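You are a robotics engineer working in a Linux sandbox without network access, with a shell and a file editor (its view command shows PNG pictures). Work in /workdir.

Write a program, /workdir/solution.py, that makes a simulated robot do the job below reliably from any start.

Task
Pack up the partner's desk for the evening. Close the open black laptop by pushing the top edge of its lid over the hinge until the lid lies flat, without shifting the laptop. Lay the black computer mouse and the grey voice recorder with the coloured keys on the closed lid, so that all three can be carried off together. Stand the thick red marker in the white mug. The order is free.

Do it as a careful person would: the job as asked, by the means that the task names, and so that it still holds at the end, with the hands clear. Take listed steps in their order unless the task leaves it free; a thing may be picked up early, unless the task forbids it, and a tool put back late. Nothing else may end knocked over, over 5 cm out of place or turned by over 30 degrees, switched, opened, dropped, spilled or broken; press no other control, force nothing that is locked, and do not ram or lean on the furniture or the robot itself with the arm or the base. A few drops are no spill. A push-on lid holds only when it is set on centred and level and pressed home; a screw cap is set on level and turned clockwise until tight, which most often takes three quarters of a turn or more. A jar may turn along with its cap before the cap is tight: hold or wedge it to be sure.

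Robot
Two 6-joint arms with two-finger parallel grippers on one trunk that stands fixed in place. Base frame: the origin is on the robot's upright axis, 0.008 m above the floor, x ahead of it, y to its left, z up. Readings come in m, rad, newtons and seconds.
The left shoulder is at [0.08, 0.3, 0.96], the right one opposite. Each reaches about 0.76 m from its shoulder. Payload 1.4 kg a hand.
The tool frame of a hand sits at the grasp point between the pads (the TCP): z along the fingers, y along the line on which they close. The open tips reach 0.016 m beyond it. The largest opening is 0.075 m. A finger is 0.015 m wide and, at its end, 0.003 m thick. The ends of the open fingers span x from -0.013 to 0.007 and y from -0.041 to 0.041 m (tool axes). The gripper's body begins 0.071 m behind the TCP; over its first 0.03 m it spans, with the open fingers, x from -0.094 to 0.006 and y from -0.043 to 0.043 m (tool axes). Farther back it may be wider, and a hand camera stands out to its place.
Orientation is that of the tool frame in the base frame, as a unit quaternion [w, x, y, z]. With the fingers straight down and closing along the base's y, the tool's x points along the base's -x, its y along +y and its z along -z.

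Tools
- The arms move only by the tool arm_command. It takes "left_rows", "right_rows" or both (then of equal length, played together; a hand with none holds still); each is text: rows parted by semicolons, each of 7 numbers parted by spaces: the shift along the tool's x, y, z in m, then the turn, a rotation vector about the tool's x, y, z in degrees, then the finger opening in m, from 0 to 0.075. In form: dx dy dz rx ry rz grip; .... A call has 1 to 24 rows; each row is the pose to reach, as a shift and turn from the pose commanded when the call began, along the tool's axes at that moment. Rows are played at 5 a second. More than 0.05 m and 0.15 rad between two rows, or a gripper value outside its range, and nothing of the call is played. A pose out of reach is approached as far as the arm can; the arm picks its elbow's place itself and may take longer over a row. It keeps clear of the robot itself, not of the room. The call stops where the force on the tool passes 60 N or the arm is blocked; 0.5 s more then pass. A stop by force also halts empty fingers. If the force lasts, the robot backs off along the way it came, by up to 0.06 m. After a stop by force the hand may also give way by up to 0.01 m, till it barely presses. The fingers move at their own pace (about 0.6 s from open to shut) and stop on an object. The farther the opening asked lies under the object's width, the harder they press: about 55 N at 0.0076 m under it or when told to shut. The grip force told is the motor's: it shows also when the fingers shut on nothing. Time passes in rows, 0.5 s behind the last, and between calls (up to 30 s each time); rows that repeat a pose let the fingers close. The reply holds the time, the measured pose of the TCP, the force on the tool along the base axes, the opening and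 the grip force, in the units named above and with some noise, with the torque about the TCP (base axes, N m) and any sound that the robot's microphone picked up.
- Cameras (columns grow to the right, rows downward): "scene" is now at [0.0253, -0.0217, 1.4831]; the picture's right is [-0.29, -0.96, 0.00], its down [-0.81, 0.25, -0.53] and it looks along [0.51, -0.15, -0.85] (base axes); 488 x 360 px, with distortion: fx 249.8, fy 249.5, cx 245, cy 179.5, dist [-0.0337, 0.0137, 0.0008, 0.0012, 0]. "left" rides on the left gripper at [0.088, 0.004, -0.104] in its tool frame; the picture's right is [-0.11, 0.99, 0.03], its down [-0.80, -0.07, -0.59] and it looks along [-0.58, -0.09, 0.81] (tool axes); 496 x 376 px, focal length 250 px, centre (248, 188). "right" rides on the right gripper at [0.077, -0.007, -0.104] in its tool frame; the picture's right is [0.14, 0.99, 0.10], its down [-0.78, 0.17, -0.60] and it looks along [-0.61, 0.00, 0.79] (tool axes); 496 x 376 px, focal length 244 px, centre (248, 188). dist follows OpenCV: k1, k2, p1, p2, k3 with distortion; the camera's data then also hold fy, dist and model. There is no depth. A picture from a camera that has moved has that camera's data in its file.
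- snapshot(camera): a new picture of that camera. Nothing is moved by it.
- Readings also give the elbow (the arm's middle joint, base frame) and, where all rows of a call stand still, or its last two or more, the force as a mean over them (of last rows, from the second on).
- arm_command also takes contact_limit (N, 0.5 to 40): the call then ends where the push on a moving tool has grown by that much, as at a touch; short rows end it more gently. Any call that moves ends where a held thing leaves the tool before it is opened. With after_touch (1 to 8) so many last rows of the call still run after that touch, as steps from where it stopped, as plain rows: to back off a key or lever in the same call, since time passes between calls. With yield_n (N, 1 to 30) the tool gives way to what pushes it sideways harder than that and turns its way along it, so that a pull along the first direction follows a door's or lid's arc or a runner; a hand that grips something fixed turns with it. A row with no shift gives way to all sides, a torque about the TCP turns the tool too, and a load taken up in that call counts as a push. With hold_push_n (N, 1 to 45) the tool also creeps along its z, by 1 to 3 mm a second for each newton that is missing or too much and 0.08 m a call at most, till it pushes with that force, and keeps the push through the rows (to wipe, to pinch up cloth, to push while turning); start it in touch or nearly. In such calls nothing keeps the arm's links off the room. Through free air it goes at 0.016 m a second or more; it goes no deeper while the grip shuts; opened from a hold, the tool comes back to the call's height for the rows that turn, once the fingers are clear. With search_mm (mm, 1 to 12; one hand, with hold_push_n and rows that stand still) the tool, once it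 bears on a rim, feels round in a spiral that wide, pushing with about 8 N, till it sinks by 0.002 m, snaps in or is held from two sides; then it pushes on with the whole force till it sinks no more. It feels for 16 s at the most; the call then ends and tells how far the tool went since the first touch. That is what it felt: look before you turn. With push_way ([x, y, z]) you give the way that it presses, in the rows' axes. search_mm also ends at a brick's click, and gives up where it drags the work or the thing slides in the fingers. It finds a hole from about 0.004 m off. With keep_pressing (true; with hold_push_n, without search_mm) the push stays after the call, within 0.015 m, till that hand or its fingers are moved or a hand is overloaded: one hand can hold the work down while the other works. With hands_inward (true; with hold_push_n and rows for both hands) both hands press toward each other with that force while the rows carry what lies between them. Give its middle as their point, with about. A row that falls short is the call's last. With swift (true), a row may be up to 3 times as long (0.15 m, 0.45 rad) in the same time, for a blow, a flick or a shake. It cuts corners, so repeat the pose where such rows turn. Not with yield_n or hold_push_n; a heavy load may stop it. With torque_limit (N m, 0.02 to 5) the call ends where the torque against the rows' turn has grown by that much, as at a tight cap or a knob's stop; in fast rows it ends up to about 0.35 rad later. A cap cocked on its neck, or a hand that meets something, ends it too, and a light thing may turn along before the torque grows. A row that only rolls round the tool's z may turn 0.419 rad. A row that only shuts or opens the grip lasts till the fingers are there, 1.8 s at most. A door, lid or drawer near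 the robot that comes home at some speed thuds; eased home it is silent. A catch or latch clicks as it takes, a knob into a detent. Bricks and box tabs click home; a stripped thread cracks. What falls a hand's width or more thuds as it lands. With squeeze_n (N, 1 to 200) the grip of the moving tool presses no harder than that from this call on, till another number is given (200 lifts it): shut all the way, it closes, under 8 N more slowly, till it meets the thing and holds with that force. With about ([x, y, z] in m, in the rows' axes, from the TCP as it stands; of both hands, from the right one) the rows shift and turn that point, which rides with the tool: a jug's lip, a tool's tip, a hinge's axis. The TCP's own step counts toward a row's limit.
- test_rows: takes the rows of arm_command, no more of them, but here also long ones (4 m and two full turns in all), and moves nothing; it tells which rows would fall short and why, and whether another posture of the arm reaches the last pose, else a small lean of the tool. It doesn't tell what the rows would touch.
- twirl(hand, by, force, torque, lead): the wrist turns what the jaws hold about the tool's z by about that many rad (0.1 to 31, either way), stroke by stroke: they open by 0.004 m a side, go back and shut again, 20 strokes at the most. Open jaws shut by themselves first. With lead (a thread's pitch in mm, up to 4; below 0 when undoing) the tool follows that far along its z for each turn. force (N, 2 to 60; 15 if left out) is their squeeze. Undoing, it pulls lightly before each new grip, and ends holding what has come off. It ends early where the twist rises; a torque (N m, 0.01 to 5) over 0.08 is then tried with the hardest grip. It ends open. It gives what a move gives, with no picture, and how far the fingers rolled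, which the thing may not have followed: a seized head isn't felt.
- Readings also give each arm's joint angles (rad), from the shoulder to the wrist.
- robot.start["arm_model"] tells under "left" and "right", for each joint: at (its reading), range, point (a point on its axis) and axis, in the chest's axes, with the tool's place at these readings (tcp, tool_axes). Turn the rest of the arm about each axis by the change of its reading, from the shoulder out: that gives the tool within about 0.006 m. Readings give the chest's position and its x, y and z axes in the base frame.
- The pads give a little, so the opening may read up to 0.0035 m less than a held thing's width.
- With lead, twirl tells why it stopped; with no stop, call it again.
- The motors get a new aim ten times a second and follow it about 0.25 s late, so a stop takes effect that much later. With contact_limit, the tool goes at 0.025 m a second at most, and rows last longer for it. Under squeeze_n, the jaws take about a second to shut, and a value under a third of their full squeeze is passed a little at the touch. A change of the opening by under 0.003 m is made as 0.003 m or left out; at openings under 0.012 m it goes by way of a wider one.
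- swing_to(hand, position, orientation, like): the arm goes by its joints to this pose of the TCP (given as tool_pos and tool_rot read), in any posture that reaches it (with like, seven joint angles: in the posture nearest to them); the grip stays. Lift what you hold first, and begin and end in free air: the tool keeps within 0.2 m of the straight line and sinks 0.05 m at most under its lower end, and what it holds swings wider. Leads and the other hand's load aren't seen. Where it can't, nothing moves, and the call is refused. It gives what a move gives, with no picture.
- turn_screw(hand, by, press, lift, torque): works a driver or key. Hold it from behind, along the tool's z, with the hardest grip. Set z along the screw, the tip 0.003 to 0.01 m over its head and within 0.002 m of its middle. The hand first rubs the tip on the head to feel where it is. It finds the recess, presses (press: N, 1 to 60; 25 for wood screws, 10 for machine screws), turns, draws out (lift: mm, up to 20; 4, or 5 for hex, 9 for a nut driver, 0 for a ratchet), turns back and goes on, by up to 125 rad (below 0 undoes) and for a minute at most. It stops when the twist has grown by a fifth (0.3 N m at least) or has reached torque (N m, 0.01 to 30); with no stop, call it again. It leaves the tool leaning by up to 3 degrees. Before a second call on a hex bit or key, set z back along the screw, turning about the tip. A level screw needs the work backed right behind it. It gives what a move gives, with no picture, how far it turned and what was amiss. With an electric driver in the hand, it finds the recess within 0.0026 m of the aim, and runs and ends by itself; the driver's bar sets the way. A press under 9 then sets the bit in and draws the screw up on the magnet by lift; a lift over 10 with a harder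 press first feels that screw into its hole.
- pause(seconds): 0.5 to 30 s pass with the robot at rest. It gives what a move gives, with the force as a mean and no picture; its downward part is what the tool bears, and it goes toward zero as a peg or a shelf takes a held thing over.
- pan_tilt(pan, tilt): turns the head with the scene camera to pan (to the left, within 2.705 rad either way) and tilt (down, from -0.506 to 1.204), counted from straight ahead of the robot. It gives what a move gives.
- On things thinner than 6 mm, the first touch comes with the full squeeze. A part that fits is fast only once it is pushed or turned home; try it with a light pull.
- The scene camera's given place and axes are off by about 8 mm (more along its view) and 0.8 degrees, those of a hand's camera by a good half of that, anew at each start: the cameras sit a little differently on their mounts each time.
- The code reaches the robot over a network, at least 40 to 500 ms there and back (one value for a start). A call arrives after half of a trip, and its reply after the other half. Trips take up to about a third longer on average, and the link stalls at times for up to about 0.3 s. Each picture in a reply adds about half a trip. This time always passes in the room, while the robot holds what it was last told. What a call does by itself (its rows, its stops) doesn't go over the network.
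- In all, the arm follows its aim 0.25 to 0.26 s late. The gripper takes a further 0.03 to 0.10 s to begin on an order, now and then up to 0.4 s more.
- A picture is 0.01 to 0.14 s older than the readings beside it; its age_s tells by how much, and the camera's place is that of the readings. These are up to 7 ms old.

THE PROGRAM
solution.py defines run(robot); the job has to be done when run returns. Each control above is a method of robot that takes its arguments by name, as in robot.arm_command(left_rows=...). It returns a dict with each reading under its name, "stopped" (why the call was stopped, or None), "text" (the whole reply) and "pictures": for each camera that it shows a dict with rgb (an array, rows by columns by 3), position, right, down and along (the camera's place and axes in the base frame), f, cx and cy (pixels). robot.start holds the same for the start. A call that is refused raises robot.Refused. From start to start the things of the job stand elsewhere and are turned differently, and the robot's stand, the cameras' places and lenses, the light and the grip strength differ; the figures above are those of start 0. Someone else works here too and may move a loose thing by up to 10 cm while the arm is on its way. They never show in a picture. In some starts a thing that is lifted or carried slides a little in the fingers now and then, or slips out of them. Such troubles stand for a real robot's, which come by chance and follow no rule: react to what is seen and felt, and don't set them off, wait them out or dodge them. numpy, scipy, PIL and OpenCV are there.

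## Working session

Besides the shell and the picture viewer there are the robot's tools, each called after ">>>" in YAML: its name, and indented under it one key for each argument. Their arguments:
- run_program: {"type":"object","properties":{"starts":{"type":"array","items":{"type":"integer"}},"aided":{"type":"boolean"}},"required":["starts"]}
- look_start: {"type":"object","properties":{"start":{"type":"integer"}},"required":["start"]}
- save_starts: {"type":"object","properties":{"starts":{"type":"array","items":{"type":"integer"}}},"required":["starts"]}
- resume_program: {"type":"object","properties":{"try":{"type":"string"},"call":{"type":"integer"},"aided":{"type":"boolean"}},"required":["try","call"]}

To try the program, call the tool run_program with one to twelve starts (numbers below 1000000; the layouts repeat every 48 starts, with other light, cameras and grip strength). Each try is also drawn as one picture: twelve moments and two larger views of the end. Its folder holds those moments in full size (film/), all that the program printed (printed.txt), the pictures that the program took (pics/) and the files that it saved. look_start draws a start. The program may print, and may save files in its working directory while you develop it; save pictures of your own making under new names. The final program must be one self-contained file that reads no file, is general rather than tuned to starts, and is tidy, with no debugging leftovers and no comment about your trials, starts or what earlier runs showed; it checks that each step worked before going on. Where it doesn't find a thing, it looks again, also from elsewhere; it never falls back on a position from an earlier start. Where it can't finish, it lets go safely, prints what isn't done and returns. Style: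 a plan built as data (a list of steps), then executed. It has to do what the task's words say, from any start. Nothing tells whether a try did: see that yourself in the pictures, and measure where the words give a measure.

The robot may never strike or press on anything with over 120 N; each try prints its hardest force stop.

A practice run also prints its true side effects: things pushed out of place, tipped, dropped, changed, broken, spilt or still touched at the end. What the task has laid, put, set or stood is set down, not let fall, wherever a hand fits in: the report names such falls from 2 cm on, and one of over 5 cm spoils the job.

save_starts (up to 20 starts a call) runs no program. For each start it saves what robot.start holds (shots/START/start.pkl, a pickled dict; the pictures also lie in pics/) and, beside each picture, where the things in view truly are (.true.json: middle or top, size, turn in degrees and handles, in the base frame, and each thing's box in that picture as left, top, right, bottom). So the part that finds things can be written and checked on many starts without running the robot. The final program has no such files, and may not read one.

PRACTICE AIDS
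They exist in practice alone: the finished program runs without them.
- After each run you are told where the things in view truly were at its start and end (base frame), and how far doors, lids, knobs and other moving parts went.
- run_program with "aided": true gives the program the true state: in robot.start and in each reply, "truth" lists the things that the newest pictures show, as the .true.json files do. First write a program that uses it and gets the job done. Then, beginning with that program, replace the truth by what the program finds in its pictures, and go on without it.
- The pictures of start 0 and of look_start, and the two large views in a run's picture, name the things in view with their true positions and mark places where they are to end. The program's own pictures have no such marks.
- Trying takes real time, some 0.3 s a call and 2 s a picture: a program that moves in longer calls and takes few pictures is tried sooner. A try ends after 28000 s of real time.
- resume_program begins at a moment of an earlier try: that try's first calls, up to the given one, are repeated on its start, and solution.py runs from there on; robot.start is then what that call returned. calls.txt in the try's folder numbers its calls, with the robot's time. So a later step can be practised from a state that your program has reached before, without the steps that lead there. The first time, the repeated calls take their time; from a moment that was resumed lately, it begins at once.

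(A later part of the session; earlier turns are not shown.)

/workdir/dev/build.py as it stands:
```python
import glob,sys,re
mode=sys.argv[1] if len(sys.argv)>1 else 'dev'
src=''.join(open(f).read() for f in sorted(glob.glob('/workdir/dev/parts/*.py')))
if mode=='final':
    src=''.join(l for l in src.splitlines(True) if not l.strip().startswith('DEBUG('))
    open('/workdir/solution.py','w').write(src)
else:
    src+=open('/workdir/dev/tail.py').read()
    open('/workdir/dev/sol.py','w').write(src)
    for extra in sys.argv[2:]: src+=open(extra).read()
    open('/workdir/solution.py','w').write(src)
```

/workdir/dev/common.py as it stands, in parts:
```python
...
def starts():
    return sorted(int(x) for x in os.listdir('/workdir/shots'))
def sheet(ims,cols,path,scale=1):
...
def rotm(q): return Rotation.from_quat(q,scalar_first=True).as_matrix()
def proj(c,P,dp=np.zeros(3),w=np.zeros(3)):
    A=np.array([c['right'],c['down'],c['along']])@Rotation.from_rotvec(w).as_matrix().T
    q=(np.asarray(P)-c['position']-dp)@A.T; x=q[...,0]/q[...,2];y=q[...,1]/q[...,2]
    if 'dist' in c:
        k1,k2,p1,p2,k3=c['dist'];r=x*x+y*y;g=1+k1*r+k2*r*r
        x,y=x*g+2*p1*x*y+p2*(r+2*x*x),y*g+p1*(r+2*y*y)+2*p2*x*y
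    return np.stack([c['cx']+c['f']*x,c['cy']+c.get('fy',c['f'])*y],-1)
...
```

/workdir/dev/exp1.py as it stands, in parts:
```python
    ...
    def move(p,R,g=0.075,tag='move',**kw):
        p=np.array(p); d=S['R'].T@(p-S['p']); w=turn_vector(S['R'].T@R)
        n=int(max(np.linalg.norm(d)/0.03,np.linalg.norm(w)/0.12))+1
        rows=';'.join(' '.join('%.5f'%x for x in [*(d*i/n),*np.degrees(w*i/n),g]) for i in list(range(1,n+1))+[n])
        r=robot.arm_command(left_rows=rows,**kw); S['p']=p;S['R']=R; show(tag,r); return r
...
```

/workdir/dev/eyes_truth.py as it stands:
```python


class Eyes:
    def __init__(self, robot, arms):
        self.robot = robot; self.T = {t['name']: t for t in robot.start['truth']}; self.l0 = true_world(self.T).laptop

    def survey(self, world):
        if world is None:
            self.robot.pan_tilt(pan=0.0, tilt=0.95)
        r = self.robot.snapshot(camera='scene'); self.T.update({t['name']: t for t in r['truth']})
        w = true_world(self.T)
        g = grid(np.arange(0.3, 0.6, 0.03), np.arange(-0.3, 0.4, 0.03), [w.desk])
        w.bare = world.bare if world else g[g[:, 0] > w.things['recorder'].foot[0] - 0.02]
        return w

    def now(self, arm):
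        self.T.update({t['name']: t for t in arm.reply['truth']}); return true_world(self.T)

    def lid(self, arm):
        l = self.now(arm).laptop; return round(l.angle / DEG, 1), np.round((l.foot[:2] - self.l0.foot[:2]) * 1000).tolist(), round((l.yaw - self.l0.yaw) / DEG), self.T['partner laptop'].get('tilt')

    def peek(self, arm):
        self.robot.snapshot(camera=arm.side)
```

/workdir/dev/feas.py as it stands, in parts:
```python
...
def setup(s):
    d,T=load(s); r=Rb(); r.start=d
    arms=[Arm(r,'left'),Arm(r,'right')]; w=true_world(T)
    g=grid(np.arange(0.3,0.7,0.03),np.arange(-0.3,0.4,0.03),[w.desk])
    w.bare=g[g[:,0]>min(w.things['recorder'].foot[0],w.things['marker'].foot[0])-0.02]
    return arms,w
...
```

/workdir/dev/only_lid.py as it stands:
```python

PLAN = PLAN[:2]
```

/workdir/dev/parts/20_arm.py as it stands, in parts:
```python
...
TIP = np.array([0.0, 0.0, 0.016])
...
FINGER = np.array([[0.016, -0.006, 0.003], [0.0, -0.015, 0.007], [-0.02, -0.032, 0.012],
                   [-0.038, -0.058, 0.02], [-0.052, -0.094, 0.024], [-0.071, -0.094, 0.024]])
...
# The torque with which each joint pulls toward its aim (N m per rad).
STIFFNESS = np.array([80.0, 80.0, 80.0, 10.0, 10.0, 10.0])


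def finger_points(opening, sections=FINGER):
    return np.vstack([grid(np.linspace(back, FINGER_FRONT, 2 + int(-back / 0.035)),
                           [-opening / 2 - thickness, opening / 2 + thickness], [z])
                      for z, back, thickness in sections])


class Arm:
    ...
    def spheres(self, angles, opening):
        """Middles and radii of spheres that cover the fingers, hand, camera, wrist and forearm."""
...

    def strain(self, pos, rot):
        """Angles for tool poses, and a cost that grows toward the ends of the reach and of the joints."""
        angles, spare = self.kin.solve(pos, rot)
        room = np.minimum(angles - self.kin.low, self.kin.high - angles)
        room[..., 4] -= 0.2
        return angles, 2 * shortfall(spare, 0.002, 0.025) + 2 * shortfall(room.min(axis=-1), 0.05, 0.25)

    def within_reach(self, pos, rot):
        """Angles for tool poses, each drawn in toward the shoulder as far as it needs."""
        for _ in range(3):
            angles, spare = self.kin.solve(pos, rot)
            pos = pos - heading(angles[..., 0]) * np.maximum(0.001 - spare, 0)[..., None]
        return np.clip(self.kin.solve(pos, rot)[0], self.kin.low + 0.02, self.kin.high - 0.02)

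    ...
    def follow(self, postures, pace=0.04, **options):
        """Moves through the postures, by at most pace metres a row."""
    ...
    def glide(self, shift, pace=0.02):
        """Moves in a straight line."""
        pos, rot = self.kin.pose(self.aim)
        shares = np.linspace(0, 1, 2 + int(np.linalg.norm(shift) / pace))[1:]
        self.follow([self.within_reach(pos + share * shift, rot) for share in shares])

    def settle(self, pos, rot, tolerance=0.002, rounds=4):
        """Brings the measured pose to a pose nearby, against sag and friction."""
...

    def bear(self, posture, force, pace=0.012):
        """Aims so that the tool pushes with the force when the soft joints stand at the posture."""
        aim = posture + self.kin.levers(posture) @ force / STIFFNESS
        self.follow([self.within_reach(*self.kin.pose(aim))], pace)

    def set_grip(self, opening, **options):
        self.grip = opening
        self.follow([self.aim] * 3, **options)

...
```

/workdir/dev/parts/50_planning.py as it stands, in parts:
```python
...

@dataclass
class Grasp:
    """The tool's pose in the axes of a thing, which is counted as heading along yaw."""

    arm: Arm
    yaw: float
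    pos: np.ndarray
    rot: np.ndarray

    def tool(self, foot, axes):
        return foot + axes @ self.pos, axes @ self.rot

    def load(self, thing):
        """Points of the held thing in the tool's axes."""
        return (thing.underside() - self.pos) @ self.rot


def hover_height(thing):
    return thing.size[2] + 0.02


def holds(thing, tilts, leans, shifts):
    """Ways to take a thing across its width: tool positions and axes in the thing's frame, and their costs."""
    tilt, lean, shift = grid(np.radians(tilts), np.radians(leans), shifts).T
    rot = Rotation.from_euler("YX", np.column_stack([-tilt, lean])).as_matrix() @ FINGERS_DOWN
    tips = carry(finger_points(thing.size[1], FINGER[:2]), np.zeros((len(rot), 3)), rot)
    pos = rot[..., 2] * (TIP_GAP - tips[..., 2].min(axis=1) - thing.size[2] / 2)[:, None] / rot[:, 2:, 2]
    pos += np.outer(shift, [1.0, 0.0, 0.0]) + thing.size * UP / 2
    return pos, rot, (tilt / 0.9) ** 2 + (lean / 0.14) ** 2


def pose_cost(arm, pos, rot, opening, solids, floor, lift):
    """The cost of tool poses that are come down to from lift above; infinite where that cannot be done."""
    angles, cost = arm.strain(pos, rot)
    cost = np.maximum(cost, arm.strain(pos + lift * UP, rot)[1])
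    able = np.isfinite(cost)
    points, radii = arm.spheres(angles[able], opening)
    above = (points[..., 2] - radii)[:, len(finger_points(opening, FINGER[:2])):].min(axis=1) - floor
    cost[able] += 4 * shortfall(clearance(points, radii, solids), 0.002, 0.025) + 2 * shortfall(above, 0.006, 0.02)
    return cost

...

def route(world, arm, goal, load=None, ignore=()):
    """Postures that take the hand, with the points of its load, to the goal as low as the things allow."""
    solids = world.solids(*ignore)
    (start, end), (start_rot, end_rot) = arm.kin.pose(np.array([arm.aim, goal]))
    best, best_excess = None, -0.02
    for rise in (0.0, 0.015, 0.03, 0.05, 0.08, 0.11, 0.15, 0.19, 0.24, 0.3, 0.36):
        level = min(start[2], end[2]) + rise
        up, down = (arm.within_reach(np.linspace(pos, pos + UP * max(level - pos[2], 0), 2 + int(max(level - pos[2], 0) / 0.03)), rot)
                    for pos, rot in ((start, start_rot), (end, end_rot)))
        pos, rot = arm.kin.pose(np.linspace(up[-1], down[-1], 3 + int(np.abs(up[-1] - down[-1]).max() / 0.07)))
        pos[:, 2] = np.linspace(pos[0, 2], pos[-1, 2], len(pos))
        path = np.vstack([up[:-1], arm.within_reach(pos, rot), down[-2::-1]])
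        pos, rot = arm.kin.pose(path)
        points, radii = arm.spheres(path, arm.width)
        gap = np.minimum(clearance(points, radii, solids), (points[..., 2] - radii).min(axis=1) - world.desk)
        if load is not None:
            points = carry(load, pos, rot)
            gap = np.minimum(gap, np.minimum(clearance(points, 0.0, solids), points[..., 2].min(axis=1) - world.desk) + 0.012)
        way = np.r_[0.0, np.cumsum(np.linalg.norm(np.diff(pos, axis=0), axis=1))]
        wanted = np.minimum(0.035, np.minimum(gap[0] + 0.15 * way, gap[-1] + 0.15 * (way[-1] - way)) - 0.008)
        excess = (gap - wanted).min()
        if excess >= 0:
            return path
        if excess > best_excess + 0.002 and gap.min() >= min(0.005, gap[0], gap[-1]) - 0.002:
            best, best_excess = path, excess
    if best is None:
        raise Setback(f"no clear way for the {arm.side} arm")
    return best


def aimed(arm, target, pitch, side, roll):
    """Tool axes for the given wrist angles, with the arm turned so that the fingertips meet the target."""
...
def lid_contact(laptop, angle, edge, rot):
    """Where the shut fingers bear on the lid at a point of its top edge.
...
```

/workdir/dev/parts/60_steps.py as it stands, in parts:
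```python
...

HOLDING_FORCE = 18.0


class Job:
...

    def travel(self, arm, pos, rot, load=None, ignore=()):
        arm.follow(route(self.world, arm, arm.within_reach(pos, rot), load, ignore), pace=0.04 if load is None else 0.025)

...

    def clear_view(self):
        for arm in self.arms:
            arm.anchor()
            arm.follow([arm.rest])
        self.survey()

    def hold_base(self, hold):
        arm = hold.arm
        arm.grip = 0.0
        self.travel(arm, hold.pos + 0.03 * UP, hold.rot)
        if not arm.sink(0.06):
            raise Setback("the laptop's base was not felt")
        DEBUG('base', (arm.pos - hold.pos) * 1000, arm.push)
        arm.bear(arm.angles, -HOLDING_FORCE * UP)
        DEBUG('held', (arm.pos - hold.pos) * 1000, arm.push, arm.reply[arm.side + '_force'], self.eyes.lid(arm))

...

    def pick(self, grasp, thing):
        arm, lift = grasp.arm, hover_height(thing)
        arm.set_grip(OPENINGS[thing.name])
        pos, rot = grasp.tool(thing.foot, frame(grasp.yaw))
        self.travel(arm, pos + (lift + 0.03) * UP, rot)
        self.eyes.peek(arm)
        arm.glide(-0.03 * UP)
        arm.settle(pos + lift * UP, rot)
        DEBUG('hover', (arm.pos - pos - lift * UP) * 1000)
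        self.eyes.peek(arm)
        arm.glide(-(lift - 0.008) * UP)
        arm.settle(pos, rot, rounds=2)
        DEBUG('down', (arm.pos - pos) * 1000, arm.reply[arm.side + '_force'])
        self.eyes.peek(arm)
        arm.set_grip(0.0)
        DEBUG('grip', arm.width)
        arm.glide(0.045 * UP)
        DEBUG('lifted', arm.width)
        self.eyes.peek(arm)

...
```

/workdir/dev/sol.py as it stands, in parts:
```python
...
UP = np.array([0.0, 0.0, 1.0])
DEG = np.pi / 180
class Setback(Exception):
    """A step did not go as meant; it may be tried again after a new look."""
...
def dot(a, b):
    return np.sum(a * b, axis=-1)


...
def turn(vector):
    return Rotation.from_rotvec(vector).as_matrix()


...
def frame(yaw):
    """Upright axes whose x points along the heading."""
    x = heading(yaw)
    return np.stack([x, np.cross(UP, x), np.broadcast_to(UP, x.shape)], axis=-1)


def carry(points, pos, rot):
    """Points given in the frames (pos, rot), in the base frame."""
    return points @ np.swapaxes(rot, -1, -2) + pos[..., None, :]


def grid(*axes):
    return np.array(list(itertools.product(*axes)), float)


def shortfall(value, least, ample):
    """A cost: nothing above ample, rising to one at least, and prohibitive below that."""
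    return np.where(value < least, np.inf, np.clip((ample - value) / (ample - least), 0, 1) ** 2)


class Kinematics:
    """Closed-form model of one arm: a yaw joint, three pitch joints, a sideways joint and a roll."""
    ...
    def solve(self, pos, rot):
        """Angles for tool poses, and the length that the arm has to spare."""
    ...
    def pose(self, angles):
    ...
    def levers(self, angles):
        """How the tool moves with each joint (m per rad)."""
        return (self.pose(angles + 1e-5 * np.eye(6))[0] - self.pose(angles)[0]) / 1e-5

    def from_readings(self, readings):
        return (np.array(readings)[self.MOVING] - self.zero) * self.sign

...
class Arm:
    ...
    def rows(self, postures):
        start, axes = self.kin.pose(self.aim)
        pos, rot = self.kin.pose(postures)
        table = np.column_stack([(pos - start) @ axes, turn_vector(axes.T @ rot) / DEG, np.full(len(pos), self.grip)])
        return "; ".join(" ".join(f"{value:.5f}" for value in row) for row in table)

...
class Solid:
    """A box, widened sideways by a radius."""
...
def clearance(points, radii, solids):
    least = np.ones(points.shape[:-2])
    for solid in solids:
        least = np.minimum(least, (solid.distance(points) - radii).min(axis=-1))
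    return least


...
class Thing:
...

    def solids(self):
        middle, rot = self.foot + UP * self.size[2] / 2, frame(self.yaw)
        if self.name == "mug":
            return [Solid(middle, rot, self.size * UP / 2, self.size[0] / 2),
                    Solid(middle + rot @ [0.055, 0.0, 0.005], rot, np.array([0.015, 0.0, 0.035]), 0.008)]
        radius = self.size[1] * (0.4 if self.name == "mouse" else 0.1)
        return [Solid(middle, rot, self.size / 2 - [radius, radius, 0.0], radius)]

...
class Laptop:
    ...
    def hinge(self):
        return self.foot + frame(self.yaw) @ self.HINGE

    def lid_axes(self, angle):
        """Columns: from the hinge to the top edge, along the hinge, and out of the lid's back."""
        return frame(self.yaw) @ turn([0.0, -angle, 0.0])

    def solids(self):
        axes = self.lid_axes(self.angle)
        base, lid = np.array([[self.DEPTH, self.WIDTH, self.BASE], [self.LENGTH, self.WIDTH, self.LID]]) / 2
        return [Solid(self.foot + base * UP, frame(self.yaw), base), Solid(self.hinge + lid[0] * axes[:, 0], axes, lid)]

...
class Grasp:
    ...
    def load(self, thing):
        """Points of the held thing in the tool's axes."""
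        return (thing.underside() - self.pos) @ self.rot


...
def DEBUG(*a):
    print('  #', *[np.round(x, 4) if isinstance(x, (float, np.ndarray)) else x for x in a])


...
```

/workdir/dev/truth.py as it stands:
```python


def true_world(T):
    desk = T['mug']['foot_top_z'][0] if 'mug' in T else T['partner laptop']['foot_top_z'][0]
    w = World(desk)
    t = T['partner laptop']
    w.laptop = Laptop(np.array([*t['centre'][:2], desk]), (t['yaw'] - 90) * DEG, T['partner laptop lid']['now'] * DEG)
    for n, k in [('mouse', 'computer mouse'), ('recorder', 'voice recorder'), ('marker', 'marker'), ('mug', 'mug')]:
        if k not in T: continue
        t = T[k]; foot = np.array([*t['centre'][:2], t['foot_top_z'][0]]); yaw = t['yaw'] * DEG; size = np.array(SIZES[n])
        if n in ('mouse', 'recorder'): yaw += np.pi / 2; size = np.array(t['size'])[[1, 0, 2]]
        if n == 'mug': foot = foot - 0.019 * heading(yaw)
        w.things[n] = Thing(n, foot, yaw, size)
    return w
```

```bash
cd /workdir/runs; for s in 4 10; do echo == $s; grep -v "clear_view\|shut_lid\|lid left\|lid right" 007_start$s/debug.txt | cut -c4-170 | head -32; done; for s in 8 3 ; do echo == $s; grep -v "clear_view\|shut_lid\|lid left\|lid right" 007_start$s/debug.txt | cut -c4-150 | head -14; done
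```

```text
== 4
 hold right 0.5047 0.06 0.085 [ 50.       0.     -91.6732] 40.6
 hold left 0.4816 0.06 -0.085 [ 50.     -17.1887  45.8366] 40.6
 base [ 6.1342 -8.2455 -3.6093] [ 0.1823  0.3874 -0.5991]
 held [ 3.9342 -5.1455 -7.7093] [ -0.2524   0.0913 -17.4711] [-0.7, 0.8, 17.3] (101.5, [0.0, 0.0], 0, 0)
 lid 102 4 [-2.8 -0.  -0.3] (101.5, [0.0, 0.0], 0, 0)
 lid 95 24 [ -2.1   0.2 -10.2] (101.5, [-2.0, -2.0], -1, 0)
 lid 95 16 [ -3.4  -1.5 -15.7] (101.4, [-8.0, -5.0], -3, 0)
 lid 95 8 [ -4.6  -2.9 -15.7] (101.3, [-12.0, -8.0], -4, 0)
 lid 88 4 [ -5.4  -7.2 -12.5] (101.3, [-35.0, -17.0], -11, 1)
 lid 81 16 [ -3.8  -9.  -13.5] (101.2, [-46.0, -20.0], -14, 1)
 lid 81 14 [ -4.5  -9.5 -13.1] (101.2, [-48.0, -20.0], -15, 1)
 lid 81 13 [ -4.4  -9.4 -12.7] (101.2, [-48.0, -20.0], -15, 1)
 lid 81 13 [ -4.4  -9.5 -12.5] (101.1, [-48.0, -20.0], -15, 1)
 lid 81 13 [ -4.5  -9.4 -12.4] (101.1, [-48.0, -20.0], -15, 1)
 lid 81 13 [ -4.5  -9.4 -12.3] (101.1, [-48.0, -20.0], -15, 1)
 lid 81 13 [ -4.5  -9.4 -12. ] (101.0, [-48.0, -20.0], -15, 1)
 lid 81 13 [ -4.5  -9.3 -11.7] (101.0, [-48.0, -20.0], -15, 1)
 lid 74 27 [ -3.5 -10.1 -13.9] (101.0, [-59.0, -18.0], -17, 1)
 lid 74 25 [ -3.6 -10.4 -16.5] (100.9, [-60.0, -18.0], -17, 1)
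 lid 74 14 [ -5.7 -11.  -16.1] (100.9, [-67.0, -16.0], -19, 1)
 lid 74 13 [ -5.5 -10.9 -15.7] (100.8, [-67.0, -16.0], -19, 1)
 lid 74 13 [ -5.5 -10.9 -15.4] (100.8, [-67.0, -16.0], -19, 1)
 lid 74 13 [ -5.6 -10.8 -15. ] (100.8, [-67.0, -16.0], -19, 1)
 lid 74 13 [ -5.7 -10.8 -14.6] (100.7, [-67.0, -16.0], -19, 1)
 lid 74 13 [ -5.7 -10.7 -14.1] (100.7, [-67.0, -16.0], -19, 1)
 lid 68 41 [ -3.5 -11.  -18.5] (100.6, [-68.0, -16.0], -19, 1)
 lid 68 27 [ -5.5 -11.6 -20.4] (99.5, [-73.0, -17.0], -21, 1)
 lid 68 26 [ -6.4 -11.7 -20.4] (99.4, [-74.0, -17.0], -21, 1)
 lid 68 26 [ -6.4 -11.7 -20.4] (99.4, [-74.0, -17.0], -21, 1)
 lid 68 26 [ -6.4 -11.7 -20.4] (99.3, [-74.0, -17.0], -21, 1)
 lid 68 25 [ -6.4 -11.7 -20.4] (99.3, [-74.0, -17.0], -21, 1)
 lid 68 25 [ -6.5 -11.7 -20.3] (99.2, [-74.0, -17.0], -21, 1)
== 10
 hold left 0.4976 0.09 -0.085 [ 60.      17.1887 -45.8366] 39.375
 base [ 6.7743 -1.5761  3.9625] [ 0.9058 -1.7271 -3.1044]
 held [ 4.0743  1.2239 -1.4375] [  0.0207  -0.1223 -17.1046] [1.7, -1.1, 17.4] (105.0, [0.0, 0.0], 0, 0)
 lid 105 2 [-0.9 -0.8  0.2] (105.0, [0.0, 0.0], 0, 0)
 lid 98 22 [-4.1 -0.7 -3.9] (105.0, [0.0, 0.0], 0, 1)
 lid 98 19 [-4.  -1.8 -7.1] (105.0, [0.0, 0.0], -1, 1)
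 lid 98 13 [-3.9 -2.8 -9.6] (104.9, [-4.0, 3.0], -2, 1)
 lid 98 6 [ -3.9  -4.6 -11.3] (104.8, [-8.0, 7.0], -3, 1)
 lid 92 7 [ -2.3  -4.3 -13.4] (104.3, [-19.0, 20.0], -8, 1)
 lid 85 -1 [ -1.9  -6.2 -15.1] (104.1, [-31.0, 36.0], -13, 4)
 lid 79 -9 [ -0.2  -7.3 -15.4] (102.5, [-44.0, 55.0], 341, 5)
 lid 72 0 [  1.2  -6.6 -17.3] (101.3, [-48.0, 63.0], 338, 5)
 lid 66 -9 [  4.4  -7.5 -16.2] (94.5, [-56.0, 78.0], 333, 0)
 lid 59 2 [  3.1  -6.4 -18.1] (90.4, [-56.0, 78.0], 333, 0)
 lid 52 4 [  3.4  -5.1 -20.9] (86.0, [-56.0, 78.0], 333, 0)
 lid 46 1 [  5.2  -5.2 -22.4] (82.8, [-56.0, 78.0], 333, 0)
 lid 39 6 [  4.8  -4.5 -27. ] (79.5, [-56.0, 78.0], 333, 0)
 holding [-6.0257 38.1239 -1.5375] [  3.8654  -9.1868 -25.0581]
 lid 33 -50 [  1.1  -1.2 -10.8] (78.0, [-69.0, 161.0], 335, 0)
 lid 26 -31 [ 1.5 -3.9 -2. ] (78.0, [-69.0, 161.0], 335, 0)
 lid 20 -3 [ 2.4 -3.4 -1. ] (78.0, [-68.0, 163.0], 335, 0)
 lid 13 12 [ 3.7 -3.4 -4.6] (78.0, [-68.0, 166.0], 335, 0)
 lid 13 4 [ 3.8 -2.4 -6.5] (78.0, [-68.0, 166.0], 335, 0)
 lid 7 2 [ 5.4 -1.6 -8.4] (78.0, [-69.0, 169.0], 335, 0)
 lid 0 -13 [ 5.6 -1.  -7.3] (78.0, [-69.0, 172.0], 336, 0)
 sink True -0.0003 [-1.4645  5.5615 -8.8353]
 end (78.0, [-69.0, 174.0], 336, 0)
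== 8
 hold right 0.4852 0.06 0.085 [50.      0.     91.6732] 39.375
 hold left 0.4621 0.06 -0.085 [ 50.     -17.1887  45.8366] 39.375
 base [ 1.1023 -1.7234  1.6907] [ 1.451  -0.3606 -0.8893]
 held [-1.9977  0.4766 -3.8093] [ -0.3766   0.2114 -16.9993] [0.2, -0.4, 17.0] (105.0, [0.0, 0.0], 0, 0)
 lid 105 -2 [-2.  -0.  -4.8] (105.2, [0.0, 0.0], 0, 0)
 lid 98 3 [-1.5 -0.1 -7. ] (104.3, [0.0, 0.0], 0, 0)
 lid 92 -10 [ 2.4  0.  -3.9] (103.7, [0.0, 0.0], 0, 0)
 lid 85 -10 [ 1.5 -0.  -2.1] (103.7, [0.0, 0.0], 0, 0)
 lid 79 -10 [ 2.1 -0.1 -1.6] (103.7, [0.0, 0.0], 0, 0)
 lid 72 -12 [ 1.9  0.  -0.7] (103.7, [0.0, 0.0], 0, 0)
 lid 66 -6 [ 2.2  0.  -0.6] (103.7, [0.0, 0.0], 0, 0)
 lid 59 -1 [-1.5 -0.  -0.4] (103.7, [0.0, 0.0], 0, 0)
 lid 52 1 [-1.4  0.1 -1. ] (103.7, [0.0, 0.0], 0, 0)
 lid 46 -6 [ 0.2  0.1 -0.4] (103.7, [0.0, 0.0], 0, 0)
== 3
 hold left 0.5787 0.09 -0.115 [50.      0.     45.8366] 39.375
 base [ 3.2211 -4.419  16.8433] [ 2.43   -2.5162 -4.0366]
 held [-3.1789 -1.519   9.1433] [  0.0713   0.594  -17.3857] [0.4, -3.4, 15.6] (105.0, [0.0, 0.0], 0, 0)
 lid 105 10 [-1.2 -0.1 -3.9] (105.0, [0.0, 0.0], 0, 0)
 lid 98 -1 [-2.9 -0.2 -1.8] (98.1, [0.0, 0.0], 0, 0)
 lid 92 10 [-1.7 -0.2 -2.8] (94.0, [0.0, 0.0], 0, 0)
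 lid 85 6 [-2.5 -0.2 -3.2] (86.6, [0.0, 0.0], 0, 0)
 lid 79 -1 [-3.1 -0.3 -2.6] (78.5, [0.0, 0.0], 0, 0)
 lid 72 -3 [-0.2 -0.2 -2.6] (71.4, [0.0, 0.0], 0, 0)
 lid 66 -3 [ 2.3 -0.  -2.1] (64.7, [0.0, 0.0], 0, 0)
 lid 59 0 [ 1.7 -0.  -1.8] (59.2, [0.0, 0.0], 0, 0)
 lid 52 2 [ 1.2 -0.  -1.3] (53.0, [0.0, 0.0], 0, 0)
 lid 46 0 [ 1.4  0.  -0.5] (46.0, [0.0, 0.0], 0, 0)
 lid 39 3 [ 0.9  0.  -0.5] (40.0, [0.0, 0.0], 0, 0)
```

```bash
cd /workdir/runs; for s in 19 33 ; do echo == $s; grep -v "clear_view\|shut_lid\|lid left\|lid right" 007_start$s/debug.txt | cut -c4-150 | sed -n '1,9p;18,30p'; done; cd ../dev; python3 - <<'E'
from common import *
from sol import *
exec(open('truth.py').read())
ims=[]
for s in [4,10,3,8]:
    log=pickle.load(open(f'/workdir/runs/007_start{s}/log.pkl','rb'))
    r=[x[2] for x in log if x[0]=='snapshot'][0]; c=r['pictures']['scene']; w=true_world({t['name']:t for t in r['truth']})
    u,v=np.meshgrid(np.arange(-.16,.16,.001),np.arange(-.22,.22,.001),indexing='ij')
    P=np.stack([u,v,u*0+.015],-1)@frame(w.laptop.yaw).T+w.laptop.foot
    m=proj(c,P).astype(np.float32); im=cv2.remap(c['rgb'],m[...,0],m[...,1],cv2.INTER_CUBIC); im=(255*(im/255)**.6).astype(np.uint8)
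    for k in range(-15,16,5): im[160+k*10,:12]=[255,0,0]
    for k in range(-20,21,5): im[:12,220+k*10]=[255,0,0]
    ims.append(im)
sheet(ims,2,'/workdir/pics/kb.png')
E
```

```text
== 19
 lid 104 1 [-1.7  0.5  0.3] (103.9, [0.0, 0.0], 0, 0)
 lid 97 22 [-4.   1.1 -4.4] (103.9, [0.0, 0.0], 0, 0)
 lid 97 12 [-2.2  0.6 -7.1] (101.7, [0.0, 0.0], 0, 0)
 lid 97 0 [-0.4  0.4 -7.1] (98.9, [0.0, 0.0], 0, 0)
 lid 90 1 [-0.6  0.5 -7. ] (91.4, [0.0, 0.0], 0, 0)
 lid 83 0 [-0.3  0.4 -6.8] (84.2, [0.0, 0.0], 0, 0)
 lid 76 0 [ 0.4  0.3 -6.4] (77.3, [0.0, 0.0], 0, 0)
 lid 69 2 [-0.   0.5 -6.6] (71.4, [0.0, 0.0], 0, 0)
 lid 62 3 [-0.2  0.5 -7.9] (65.0, [0.0, 0.0], 0, 0)
 lid 0 7 [-1.1  0.7 -7.5] (4.9, [0.0, 0.0], 0, 0)
 call 27 ['heard: thud']
 sink True 0.0166 [ 0.9245  0.6301 -7.8011]
 end (-0.0, [0.0, 0.0], 0, 0)
== 33
 hold right inf 0.06 -0.145 [ 35.     -17.1887 -91.6732] inf
 hold left 3.5541 0.06 0.145 [ 35.      17.1887 -45.8366] 59.0625
 base [ 2.9861 -0.8006 10.5327] [-0.1714 -0.272  -0.7164]
 held [ 2.3861  1.8994 -1.3673] [ -2.1748   1.6139 -16.9048] [7.8, -4.1, 12.7] (105.0, [0.0, 0.0], 0, 0)
 lid 105 3 [-1.3  0.1  0.3] (105.0, [0.0, 0.0], 0, 0)
 lid 98 26 [-2.6  0.4 -3.4] (105.0, [0.0, 0.0], 0, 0)
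 lid 98 25 [-2.3  0.2 -6.7] (105.0, [0.0, 0.0], 0, 0)
 lid 98 16 [-1.1  0.1 -8.8] (103.1, [0.0, 0.0], 0, 0)
 lid 98 1 [-0.4 -0.1 -8.7] (99.8, [0.0, 0.0], 0, 0)
 lid 46 1 [  0.6  -0.  -10.9] (46.6, [0.0, 0.0], 0, 0)
 lid 39 -1 [  0.4  -0.1 -10.7] (39.1, [0.0, 0.0], 0, 0)
 lid 33 -2 [ -0.1  -0.1 -10.2] (32.0, [0.0, 0.0], 0, 0)
 lid 26 0 [  0.4  -0.1 -11. ] (26.1, [0.0, 0.0], 0, 0)
 lid 20 -3 [ -0.1  -0.1 -10.8] (18.4, [0.0, 0.0], 0, 0)
 lid 13 -5 [ -0.4  -0.1 -10.6] (11.1, [0.0, 0.0], 0, 0)
 lid 7 -7 [-0.4 -0.1 -9.4] (4.2, [0.0, 0.0], 0, 0)
 call 40 ['heard: thud']
 lid 0 2 [  1.9   0.1 -10.8] (-0.0, [0.0, 0.0], 0, 0)
 sink True 0.0273 [  7.1691   1.9086 -15.7227]
 end (-0.0, [0.0, 0.0], 0, 0)
```

View /workdir/pics/kb.png

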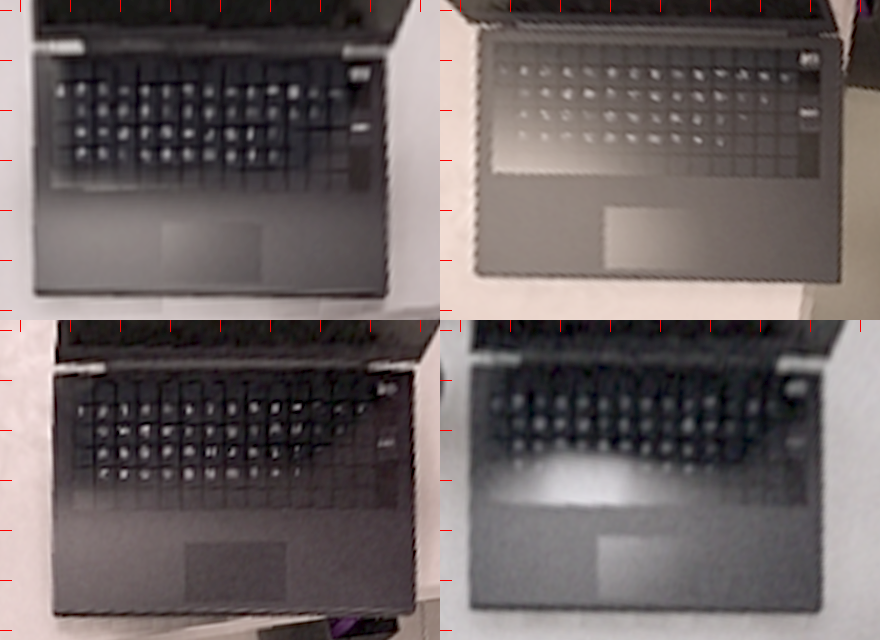

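```bash
cd /workdir/dev; cat > blocked.py <<'E'
from common import *
from sol import *
import glob,sys
for f in sys.argv[1:]:
    log=pickle.load(open(f+'/log.pkl','rb')); d=log[0][2]
    K={h:Kinematics(d['arm_model'][h],np.array(d['chest position'])) for h in ('left','right')}; cmd={}; rows=[]
    for i,(n,kw,r) in enumerate(log):
        if n=='swing_to': cmd[kw['hand']]=(np.array(kw['position']),rotm(kw['orientation']))
        if n=='arm_command':
            h='left' if 'left_rows' in kw else 'right'; R_=kw[h+'_rows'].split(';'); k=-1
            if r['stopped']: k=int(r['stopped'].split('row ')[1].split()[0])-1
            v=np.array(R_[k].split(),float)
            p,R=cmd[h]; cmd[h]=(p+R@v[:3],R@turn(v[3:6]*DEG))
            q=K[h].from_readings(r[h+'_joint angles']); a=K[h].solve(*cmd[h])[0]
            rows.append((np.linalg.norm(cmd[h][0]-r[h+'_tool_pos']),i,h,np.round(a-q,2),len(R_),round(np.linalg.norm(v[:3]),3),r[h+'_force'],bool(r['stopped'])))
            if r['stopped']: cmd[h]=(np.array(r[h+'_tool_pos']),rotm(r[h+'_tool_rot']))
    print(f)
    for x in [max([x for x in rows if x[2]==h and not x[-1]],key=lambda x:x[0]) for h in ('left','right')]+[x for x in rows if x[-1]]: print('  %.3f'%x[0],*x[1:])
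E
python3 blocked.py ../runs/006_start4 ../runs/007_start{4,10,33}
```

```text
../runs/006_start4
  0.020 62 left [-0.   -0.02 -0.01 -0.   -0.   -0.  ] 3 0.045 [-5.7, 1.5, -1.7] False
  0.147 15 right [ 0.04  0.09  0.1   0.38 -0.08  0.02] 5 0.048 [10.5, -4.8, 14.8] False
  0.218 16 right [ 0.05  0.17  0.13  0.54 -0.11  0.03] 6 0.05 [-0.4, -0.3, 2.5] True
../runs/007_start4
  0.146 20 left [ 0.    0.12  0.07  0.22  0.1  -0.06] 12 0.133 [-0.7, 0.8, 17.3] False
  0.167 45 right [ 0.09  0.08  0.08  0.49 -0.21  0.07] 1 0.003 [13.2, -13.8, 14.0] False
  0.190 51 right [ 0.08  0.11  0.09  0.56 -0.23  0.08] 2 0.013 [0.1, -0.6, 1.1] True
../runs/007_start10
  0.132 19 left [-0.    0.12  0.08  0.15 -0.11  0.04] 11 0.121 [1.7, -1.1, 17.4] False
  0.088 34 right [ 0.12  0.09  0.02 -0.14 -0.21  0.04] 3 0.032 [0.6, -20.7, 13.1] False
../runs/007_start33
  0.198 16 left [-0.    0.14  0.07  0.33 -0.07  0.06] 17 0.195 [7.8, -4.1, 12.7] False
  0.110 43 right [ 0.    0.12  0.05  0.05  0.05 -0.02] 1 0.005 [-1.7, -1.3, 16.5] False
```

```bash
cd /workdir/dev; python3 - <<'E'
p='parts/20_arm.py'; s=open(p).read()
s=s.replace('''STIFFNESS = np.array([80.0, 80.0, 80.0, 10.0, 10.0, 10.0])
''','''STIFFNESS = np.array([80.0, 80.0, 80.0, 10.0, 10.0, 10.0])
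MOST_LAG = 0.42
''')
a=s.index('    def bear(self'); b=s.index('    def set_grip')
s=s[:a]+'''    def bear(self, posture, force, extra=0 * UP, pace=0.012):
        """Aims so that the tool, at the posture, pushes with the force and as much of the extra as the joints bear."""
        lags = (force + np.outer(np.linspace(1, 0, 21), extra)) @ self.kin.levers(posture).T / STIFFNESS
        lag = lags[np.maximum(np.abs(lags).max(axis=1), MOST_LAG).argmin()]
        self.follow([self.within_reach(*self.kin.pose(posture + lag))], pace)

'''+s[b:]
s=s.replace('''    def strain(self''','''    def solids(self):
        """The room that the other arm has to leave to this one."""
        points, radii = self.spheres(self.angles, 0.0)
        return [Solid(point, np.eye(3), 0.07 * UP, 0.07) for point in points[radii > 0.01]]

    def strain(self''')
open(p,'w').write(s)

p='parts/50_planning.py'; s=open(p).read()
s=s.replace('''def route(world, arm, goal, load=None, ignore=()):''','''def route(world, arm, goal, other, load=None, ignore=()):''').replace("    solids = world.solids(*ignore)\n    (start","    solids = world.solids(*ignore) + other.solids()\n    (start")
s=s[:s.index('@dataclass\nclass LidPush')]
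s+='''@dataclass
class LidPush:
    """An arm's postures above a place on the lid's top edge, behind it and at each angle of its arc."""

    cost: float
    arm: Arm
    place: float
    above: np.ndarray
    behind: np.ndarray
    arc: np.ndarray
    path: np.ndarray
    slants: np.ndarray


@dataclass
class BaseHold:
    """An arm's pose with its fingertips on the palm rest, its way out, and the lid's angle at which it leaves."""

    cost: float
    arm: Arm
    pos: np.ndarray
    rot: np.ndarray
    out: np.ndarray
    until: float


def plan_lid_push(world, arm, place):
    """The best way to push the lid shut at a place along its top edge, or None."""
    laptop = world.laptop
    side, roll, steepest = grid(np.linspace(-0.5, 0.5, 5), np.linspace(-1.6, 1.6, 9), np.radians([60, 75, 90])).T
    pitches = np.radians(np.arange(90, 3, -2.0))
    every, fingers = np.arange(len(side)), len(finger_points(0.0, FINGER[:4]))
    arc = np.linspace(laptop.angle, 0, 2 + int(laptop.angle / (7 * DEG)))
    steps, worst = [], 0.0
    for angle in arc:
        radial, along, _ = laptop.lid_axes(angle).T
        edge = laptop.hinge + laptop.LENGTH * radial + place * along
        rot = aimed(arm, edge, np.minimum(pitches, steepest[:, None]), side[:, None], roll[:, None])
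        pos, free, slant = lid_contact(laptop, angle, edge, rot)
        angles, cost = arm.strain(pos, rot)
        if not steps:
            cost = np.maximum(cost, arm.strain(pos + 0.035 * free, rot)[1])
        pick = every, (0.3 * cost - 2 * pitches).argmin(axis=1)
        points, radii = arm.spheres(angles[pick], 0.0)
        gap = np.minimum(clearance(points, radii, world.solids("laptop")),
                         clearance(points[:, fingers:], radii[fingers:], replace(laptop, angle=angle).solids()))
        worst = np.maximum(worst, cost[pick] + 2 * slant[pick] ** 2 + 4 * shortfall(gap, -0.03, 0.035))
        if not np.isfinite(worst).any():
            return None
        steps.append((angles[pick], free[pick], slant[pick]))
    costs = worst + (place / 0.2) ** 2 + 0.2 * (side ** 2 + 0.3 * roll ** 2 - steepest)
    path, frees, slants = (np.array(part)[:, costs.argmin()] for part in zip(*steps))
    pos, rot = arm.kin.pose(path[0])
    behind = pos + 0.035 * frees[0]
    top = laptop.hinge[2] + laptop.LENGTH * np.sin(laptop.angle)
    above = behind + UP * max(top + 0.04 - (behind + rot @ TIP)[2], 0.01)
    return LidPush(costs.min(), arm, place, *arm.within_reach(np.array([above, behind]), rot), arc, path, slants)


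def plan_base_hold(world, arm, push):
    """How the other hand holds the laptop in line with the push, for as long as it has room; or None."""
    laptop = world.laptop
    forward, across, pitch, side, roll = grid([0.055, 0.075], [-0.15, -0.115, -0.08, 0.08, 0.115, 0.15],
                                              np.radians(np.arange(15, 91, 5)), np.linspace(-0.6, 0.6, 5),
                                              np.linspace(-1.6, 1.6, 5)).T
    spots = carry(np.column_stack([forward, across, np.full(len(across), laptop.BASE)]), laptop.foot, frame(laptop.yaw))
    costs = 0.2 * (side ** 2 + 0.3 * roll ** 2 - pitch) + 10 * forward + ((across - push.place) / 0.04) ** 2
    able = np.abs(across - push.place) < 0.08
    rot = aimed(arm, spots[able], pitch[able], side[able], roll[able])
    pos = spots[able] - rot @ TIP
    costs = costs[able] + pose_cost(arm, pos, rot, 0.0, world.solids("laptop"), world.desk + laptop.BASE, 0.03)
    pos, rot, costs = (part[np.isfinite(costs)] for part in (pos, rot, costs))
    if not len(costs):
        return None
    out = (pos - arm.kin.base) @ (frame(0.15 * np.sign(arm.kin.base[1])).T - np.eye(3)) + 0.05 * UP
    points, radii = arm.spheres(arm.within_reach(np.array([pos, pos + out]), rot), 0.0)
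    costs += 2 * shortfall(clearance(points[1], radii, world.solids("laptop")), 0.005, 0.025)
    until, free = np.full(len(pos), np.inf), np.ones(len(pos), bool)
    for angle, posture in zip(push.arc[push.arc > 40 * DEG], push.path):
        others, other_radii = push.arm.spheres(posture, 0.0)
        apart = np.linalg.norm(points[..., radii > 0.01, None, :] - others[other_radii > 0.01], axis=-1)
        free &= apart.min(axis=(0, 2, 3)) > 0.16
        free &= clearance(points, radii, replace(laptop, angle=angle).solids()[1:]).min(axis=0) > 0.035
        until[free] = max(angle, 47 * DEG)
    costs += ((until - 47 * DEG) / (20 * DEG)) ** 2
    best = costs.argmin()
    return BaseHold(costs[best], arm, pos[best], rot[best], out[best], until[best]) if costs[best] < np.inf else None


def plan_shutting(world, arms):
    """The push that shuts the lid and, where the other hand gets there, its hold on the base."""
    pushes = [plan_lid_push(world, arm, place) for arm in arms for place in (-0.135, -0.105, -0.07, 0, 0.07, 0.105, 0.135)]
    best, least = None, np.inf
    for push in sorted(filter(None, pushes), key=lambda push: push.cost):
        if push.cost < least:
            hold = plan_base_hold(world, arms[push.arm is arms[0]], push)
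            cost = push.cost + (hold.cost if hold else 12.0)
            if cost < least:
                best, least = (push, hold), cost
    if not best:
        raise Setback("the lid's top edge is out of reach")
    return best
'''
open(p,'w').write(s)

p='parts/60_steps.py'; s=open(p).read()
a=s.index('    def hold_base(self'); b=s.index('    def pick(self')
s=s[:a]+'''    def hold_base(self, hold, push_force):
        """Presses the palm rest down and back against the push on the lid."""
        level = push_force * [1, 1, 0]
        force = -0.6 * level - min(12 + 1.2 * np.linalg.norm(level), 30) * UP
        hold.arm.bear(hold.arm.within_reach(hold.pos, hold.rot), 0.3 * force, 0.7 * force)
        DEBUG('   held', np.round((hold.arm.pos - hold.pos) * 1000), np.round(hold.arm.push, 1))

    def leave_base(self, hold):
        arm = hold.arm
        DEBUG('holding', (arm.pos - hold.pos) * 1000, arm.push)
        arm.bear(arm.angles, 0 * UP, pace=0.03)
        arm.glide(0.025 * UP)
        arm.glide(hold.out - 0.025 * UP)
        self.move(arm, arm.rest)

    def shut_lid(self):
        push, hold = plan_shutting(self.world, self.arms)
        arm, laptop, need, met = push.arm, self.world.laptop, 0.0, 0 * UP
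        DEBUG('plan', arm.side, push.place, push.cost, np.degrees(push.slants[0]), hold and (hold.cost, hold.until / DEG, (hold.pos + hold.rot @ TIP - laptop.foot) @ frame(laptop.yaw)))
        arm.grip = 0.0
        self.move(arm, push.above)
        if hold:
            hold.arm.grip = 0.0
            self.travel(hold.arm, hold.pos + 0.03 * UP, hold.rot)
            hold.arm.settle(hold.pos + 0.025 * UP, hold.rot, 0.004)
            hold.arm.glide(-0.025 * UP)
            self.hold_base(hold, met)
        arm.follow([push.behind], pace=0.02)
        arm.follow(push.path[:1], pace=0.012)
        for angle, posture, slant in zip(push.arc, push.path, push.slants):
            if hold and angle < hold.until:
                hold.arm.reply = arm.reply
                self.leave_base(hold)
                hold = None
            laptop.angle = angle
            radial, _, back = laptop.lid_axes(angle).T
            for _ in range(5 if angle > 10 * DEG else 1):
                inward = need * np.tan(min(angle, 30 * DEG)) + 12 * np.clip((slant - 30 * DEG) / (45 * DEG), 0, 1)
                if hold and np.linalg.norm((need * back + inward * radial + met)[:2]) > 3:
                    met = -need * back - inward * radial
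                    self.hold_base(hold, met)
                arm.bear(posture, -need * back, -inward * radial, 0.012 if angle > 10 * DEG else 0.004)
                need = max(-dot(arm.push, back), 0.0)
                lag = dot(arm.pos - arm.kin.pose(posture)[0], back)
                DEBUG('lid', round(angle / DEG), round(lag * 1000), np.round(arm.push @ laptop.lid_axes(angle), 1), self.eyes.lid(arm))
                if lag < 0.015:
                    break
                if need > 28:
                    raise Setback("the lid does not give way")
        for _ in range(4):
            height = arm.pos[2]
            arm.bear(arm.angles, -(need + 5) * UP, pace=0.004)
            DEBUG('home', height - arm.pos[2], (arm.pos + arm.rot @ TIP)[2] - self.world.desk, self.eyes.lid(arm))
            if height - arm.pos[2] < 0.002:
                break
        arm.bear(arm.angles, 0 * UP, pace=0.03)
        arm.glide(0.08 * UP)
        DEBUG('end', self.eyes.lid(arm))
        self.survey()

'''+s[b:]
s=s.replace('''
HOLDING_FORCE = 18.0
''','')
a=s.index('    def travel(self'); b=s.index('    def clear_view')
s=s[:a]+'''    def move(self, arm, posture, load=None, ignore=()):
        other = self.arms[arm is self.arms[0]]
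        arm.follow(route(self.world, arm, posture, other, load, ignore), pace=0.04 if load is None else 0.025)

    def travel(self, arm, pos, rot, load=None, ignore=()):
        self.move(arm, arm.within_reach(pos, rot), load, ignore)

    def survey(self):
        for arm in self.arms:
            if np.abs(arm.aim - arm.rest).max() > 0.1:
                self.move(arm, arm.rest)
        self.world = self.eyes.survey(self.world)

'''+s[b:]
open(p,'w').write(s)
E
python3 build.py dev truth.py eyes_truth.py only_lid.py; cat > feas_lid.py <<'E'
from feas import *
for s in [int(a) for a in sys.argv[1:]] or starts():
    arms,w=setup(s); t=time.time()
    p,h=plan_shutting(w,arms); a=p.arm.side[0]
    print(s,'%.1fs'%(time.time()-t),a,'%.2f'%p.cost,p.place,'pitch %.0f slant %.0f'%(p.path[0,1:4].sum()/DEG,p.slants[0]/DEG),'| %.2f until %.0f'%(h.cost,h.until/DEG) if h else 'NOHOLD',h and np.round((h.pos+h.rot@TIP-w.laptop.foot)@frame(w.laptop.yaw),3)[:2],h and round(np.degrees(np.arcsin(-h.rot[2,2]))),flush=True)
E
python3 feas_lid.py 0 2 3 4 8 10 15 16 18 19 20 21 25 31 33 34
```

```text
0 2.6s r -0.08 0.07 pitch 75 slant 5 | 0.44 until 47 [0.055 0.08 ] 60
2 2.3s r 0.56 0.135 pitch 80 slant 22 | 4.80 until 70 [0.075 0.15 ] 33
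3 2.0s r 2.87 -0.07 pitch 38 slant 68 | 1.11 until 59 [ 0.055 -0.08 ] 45
4 2.2s r 3.68 0.105 pitch 24 slant 78 | 1.97 until 61 [0.075 0.08 ] 40
8 1.6s l 8.63 -0.135 pitch 4 slant 113 | 1.03 until 59 [ 0.055 -0.115] 50
10 2.2s r -0.02 0.07 pitch 75 slant 10 | 0.48 until 47 [0.055 0.08 ] 51
15 2.5s r 0.52 0.135 pitch 75 slant 8 | 1.69 until 54 [0.055 0.15 ] 42
16 2.3s r 4.52 -0.07 pitch 22 slant 86 | 1.11 until 59 [ 0.055 -0.08 ] 45
18 1.8s r 0.12 0.07 pitch 64 slant 18 | 0.75 until 47 [0.055 0.08 ] 45
19 1.8s r -0.04 0 pitch 82 slant 14 NOHOLD None None
20 2.2s r 0.35 0.135 pitch 60 slant 1 | 0.56 until 47 [0.055 0.15 ] 51
21 1.8s r 1.88 0.07 pitch 38 slant 55 | 0.60 until 47 [0.055 0.08 ] 50
25 4.3s r 0.01 0.07 pitch 60 slant 0 | 0.32 until 48 [0.055 0.08 ] 73
31 1.9s r 0.04 0.07 pitch 52 slant 4 | 0.57 until 54 [0.055 0.08 ] 47
33 2.6s r 0.60 0.135 pitch 88 slant 21 | 2.23 until 52 [0.055 0.15 ] 33
34 2.0s r 0.15 0.07 pitch 50 slant 19 | 0.48 until 47 [0.055 0.08 ] 51
```

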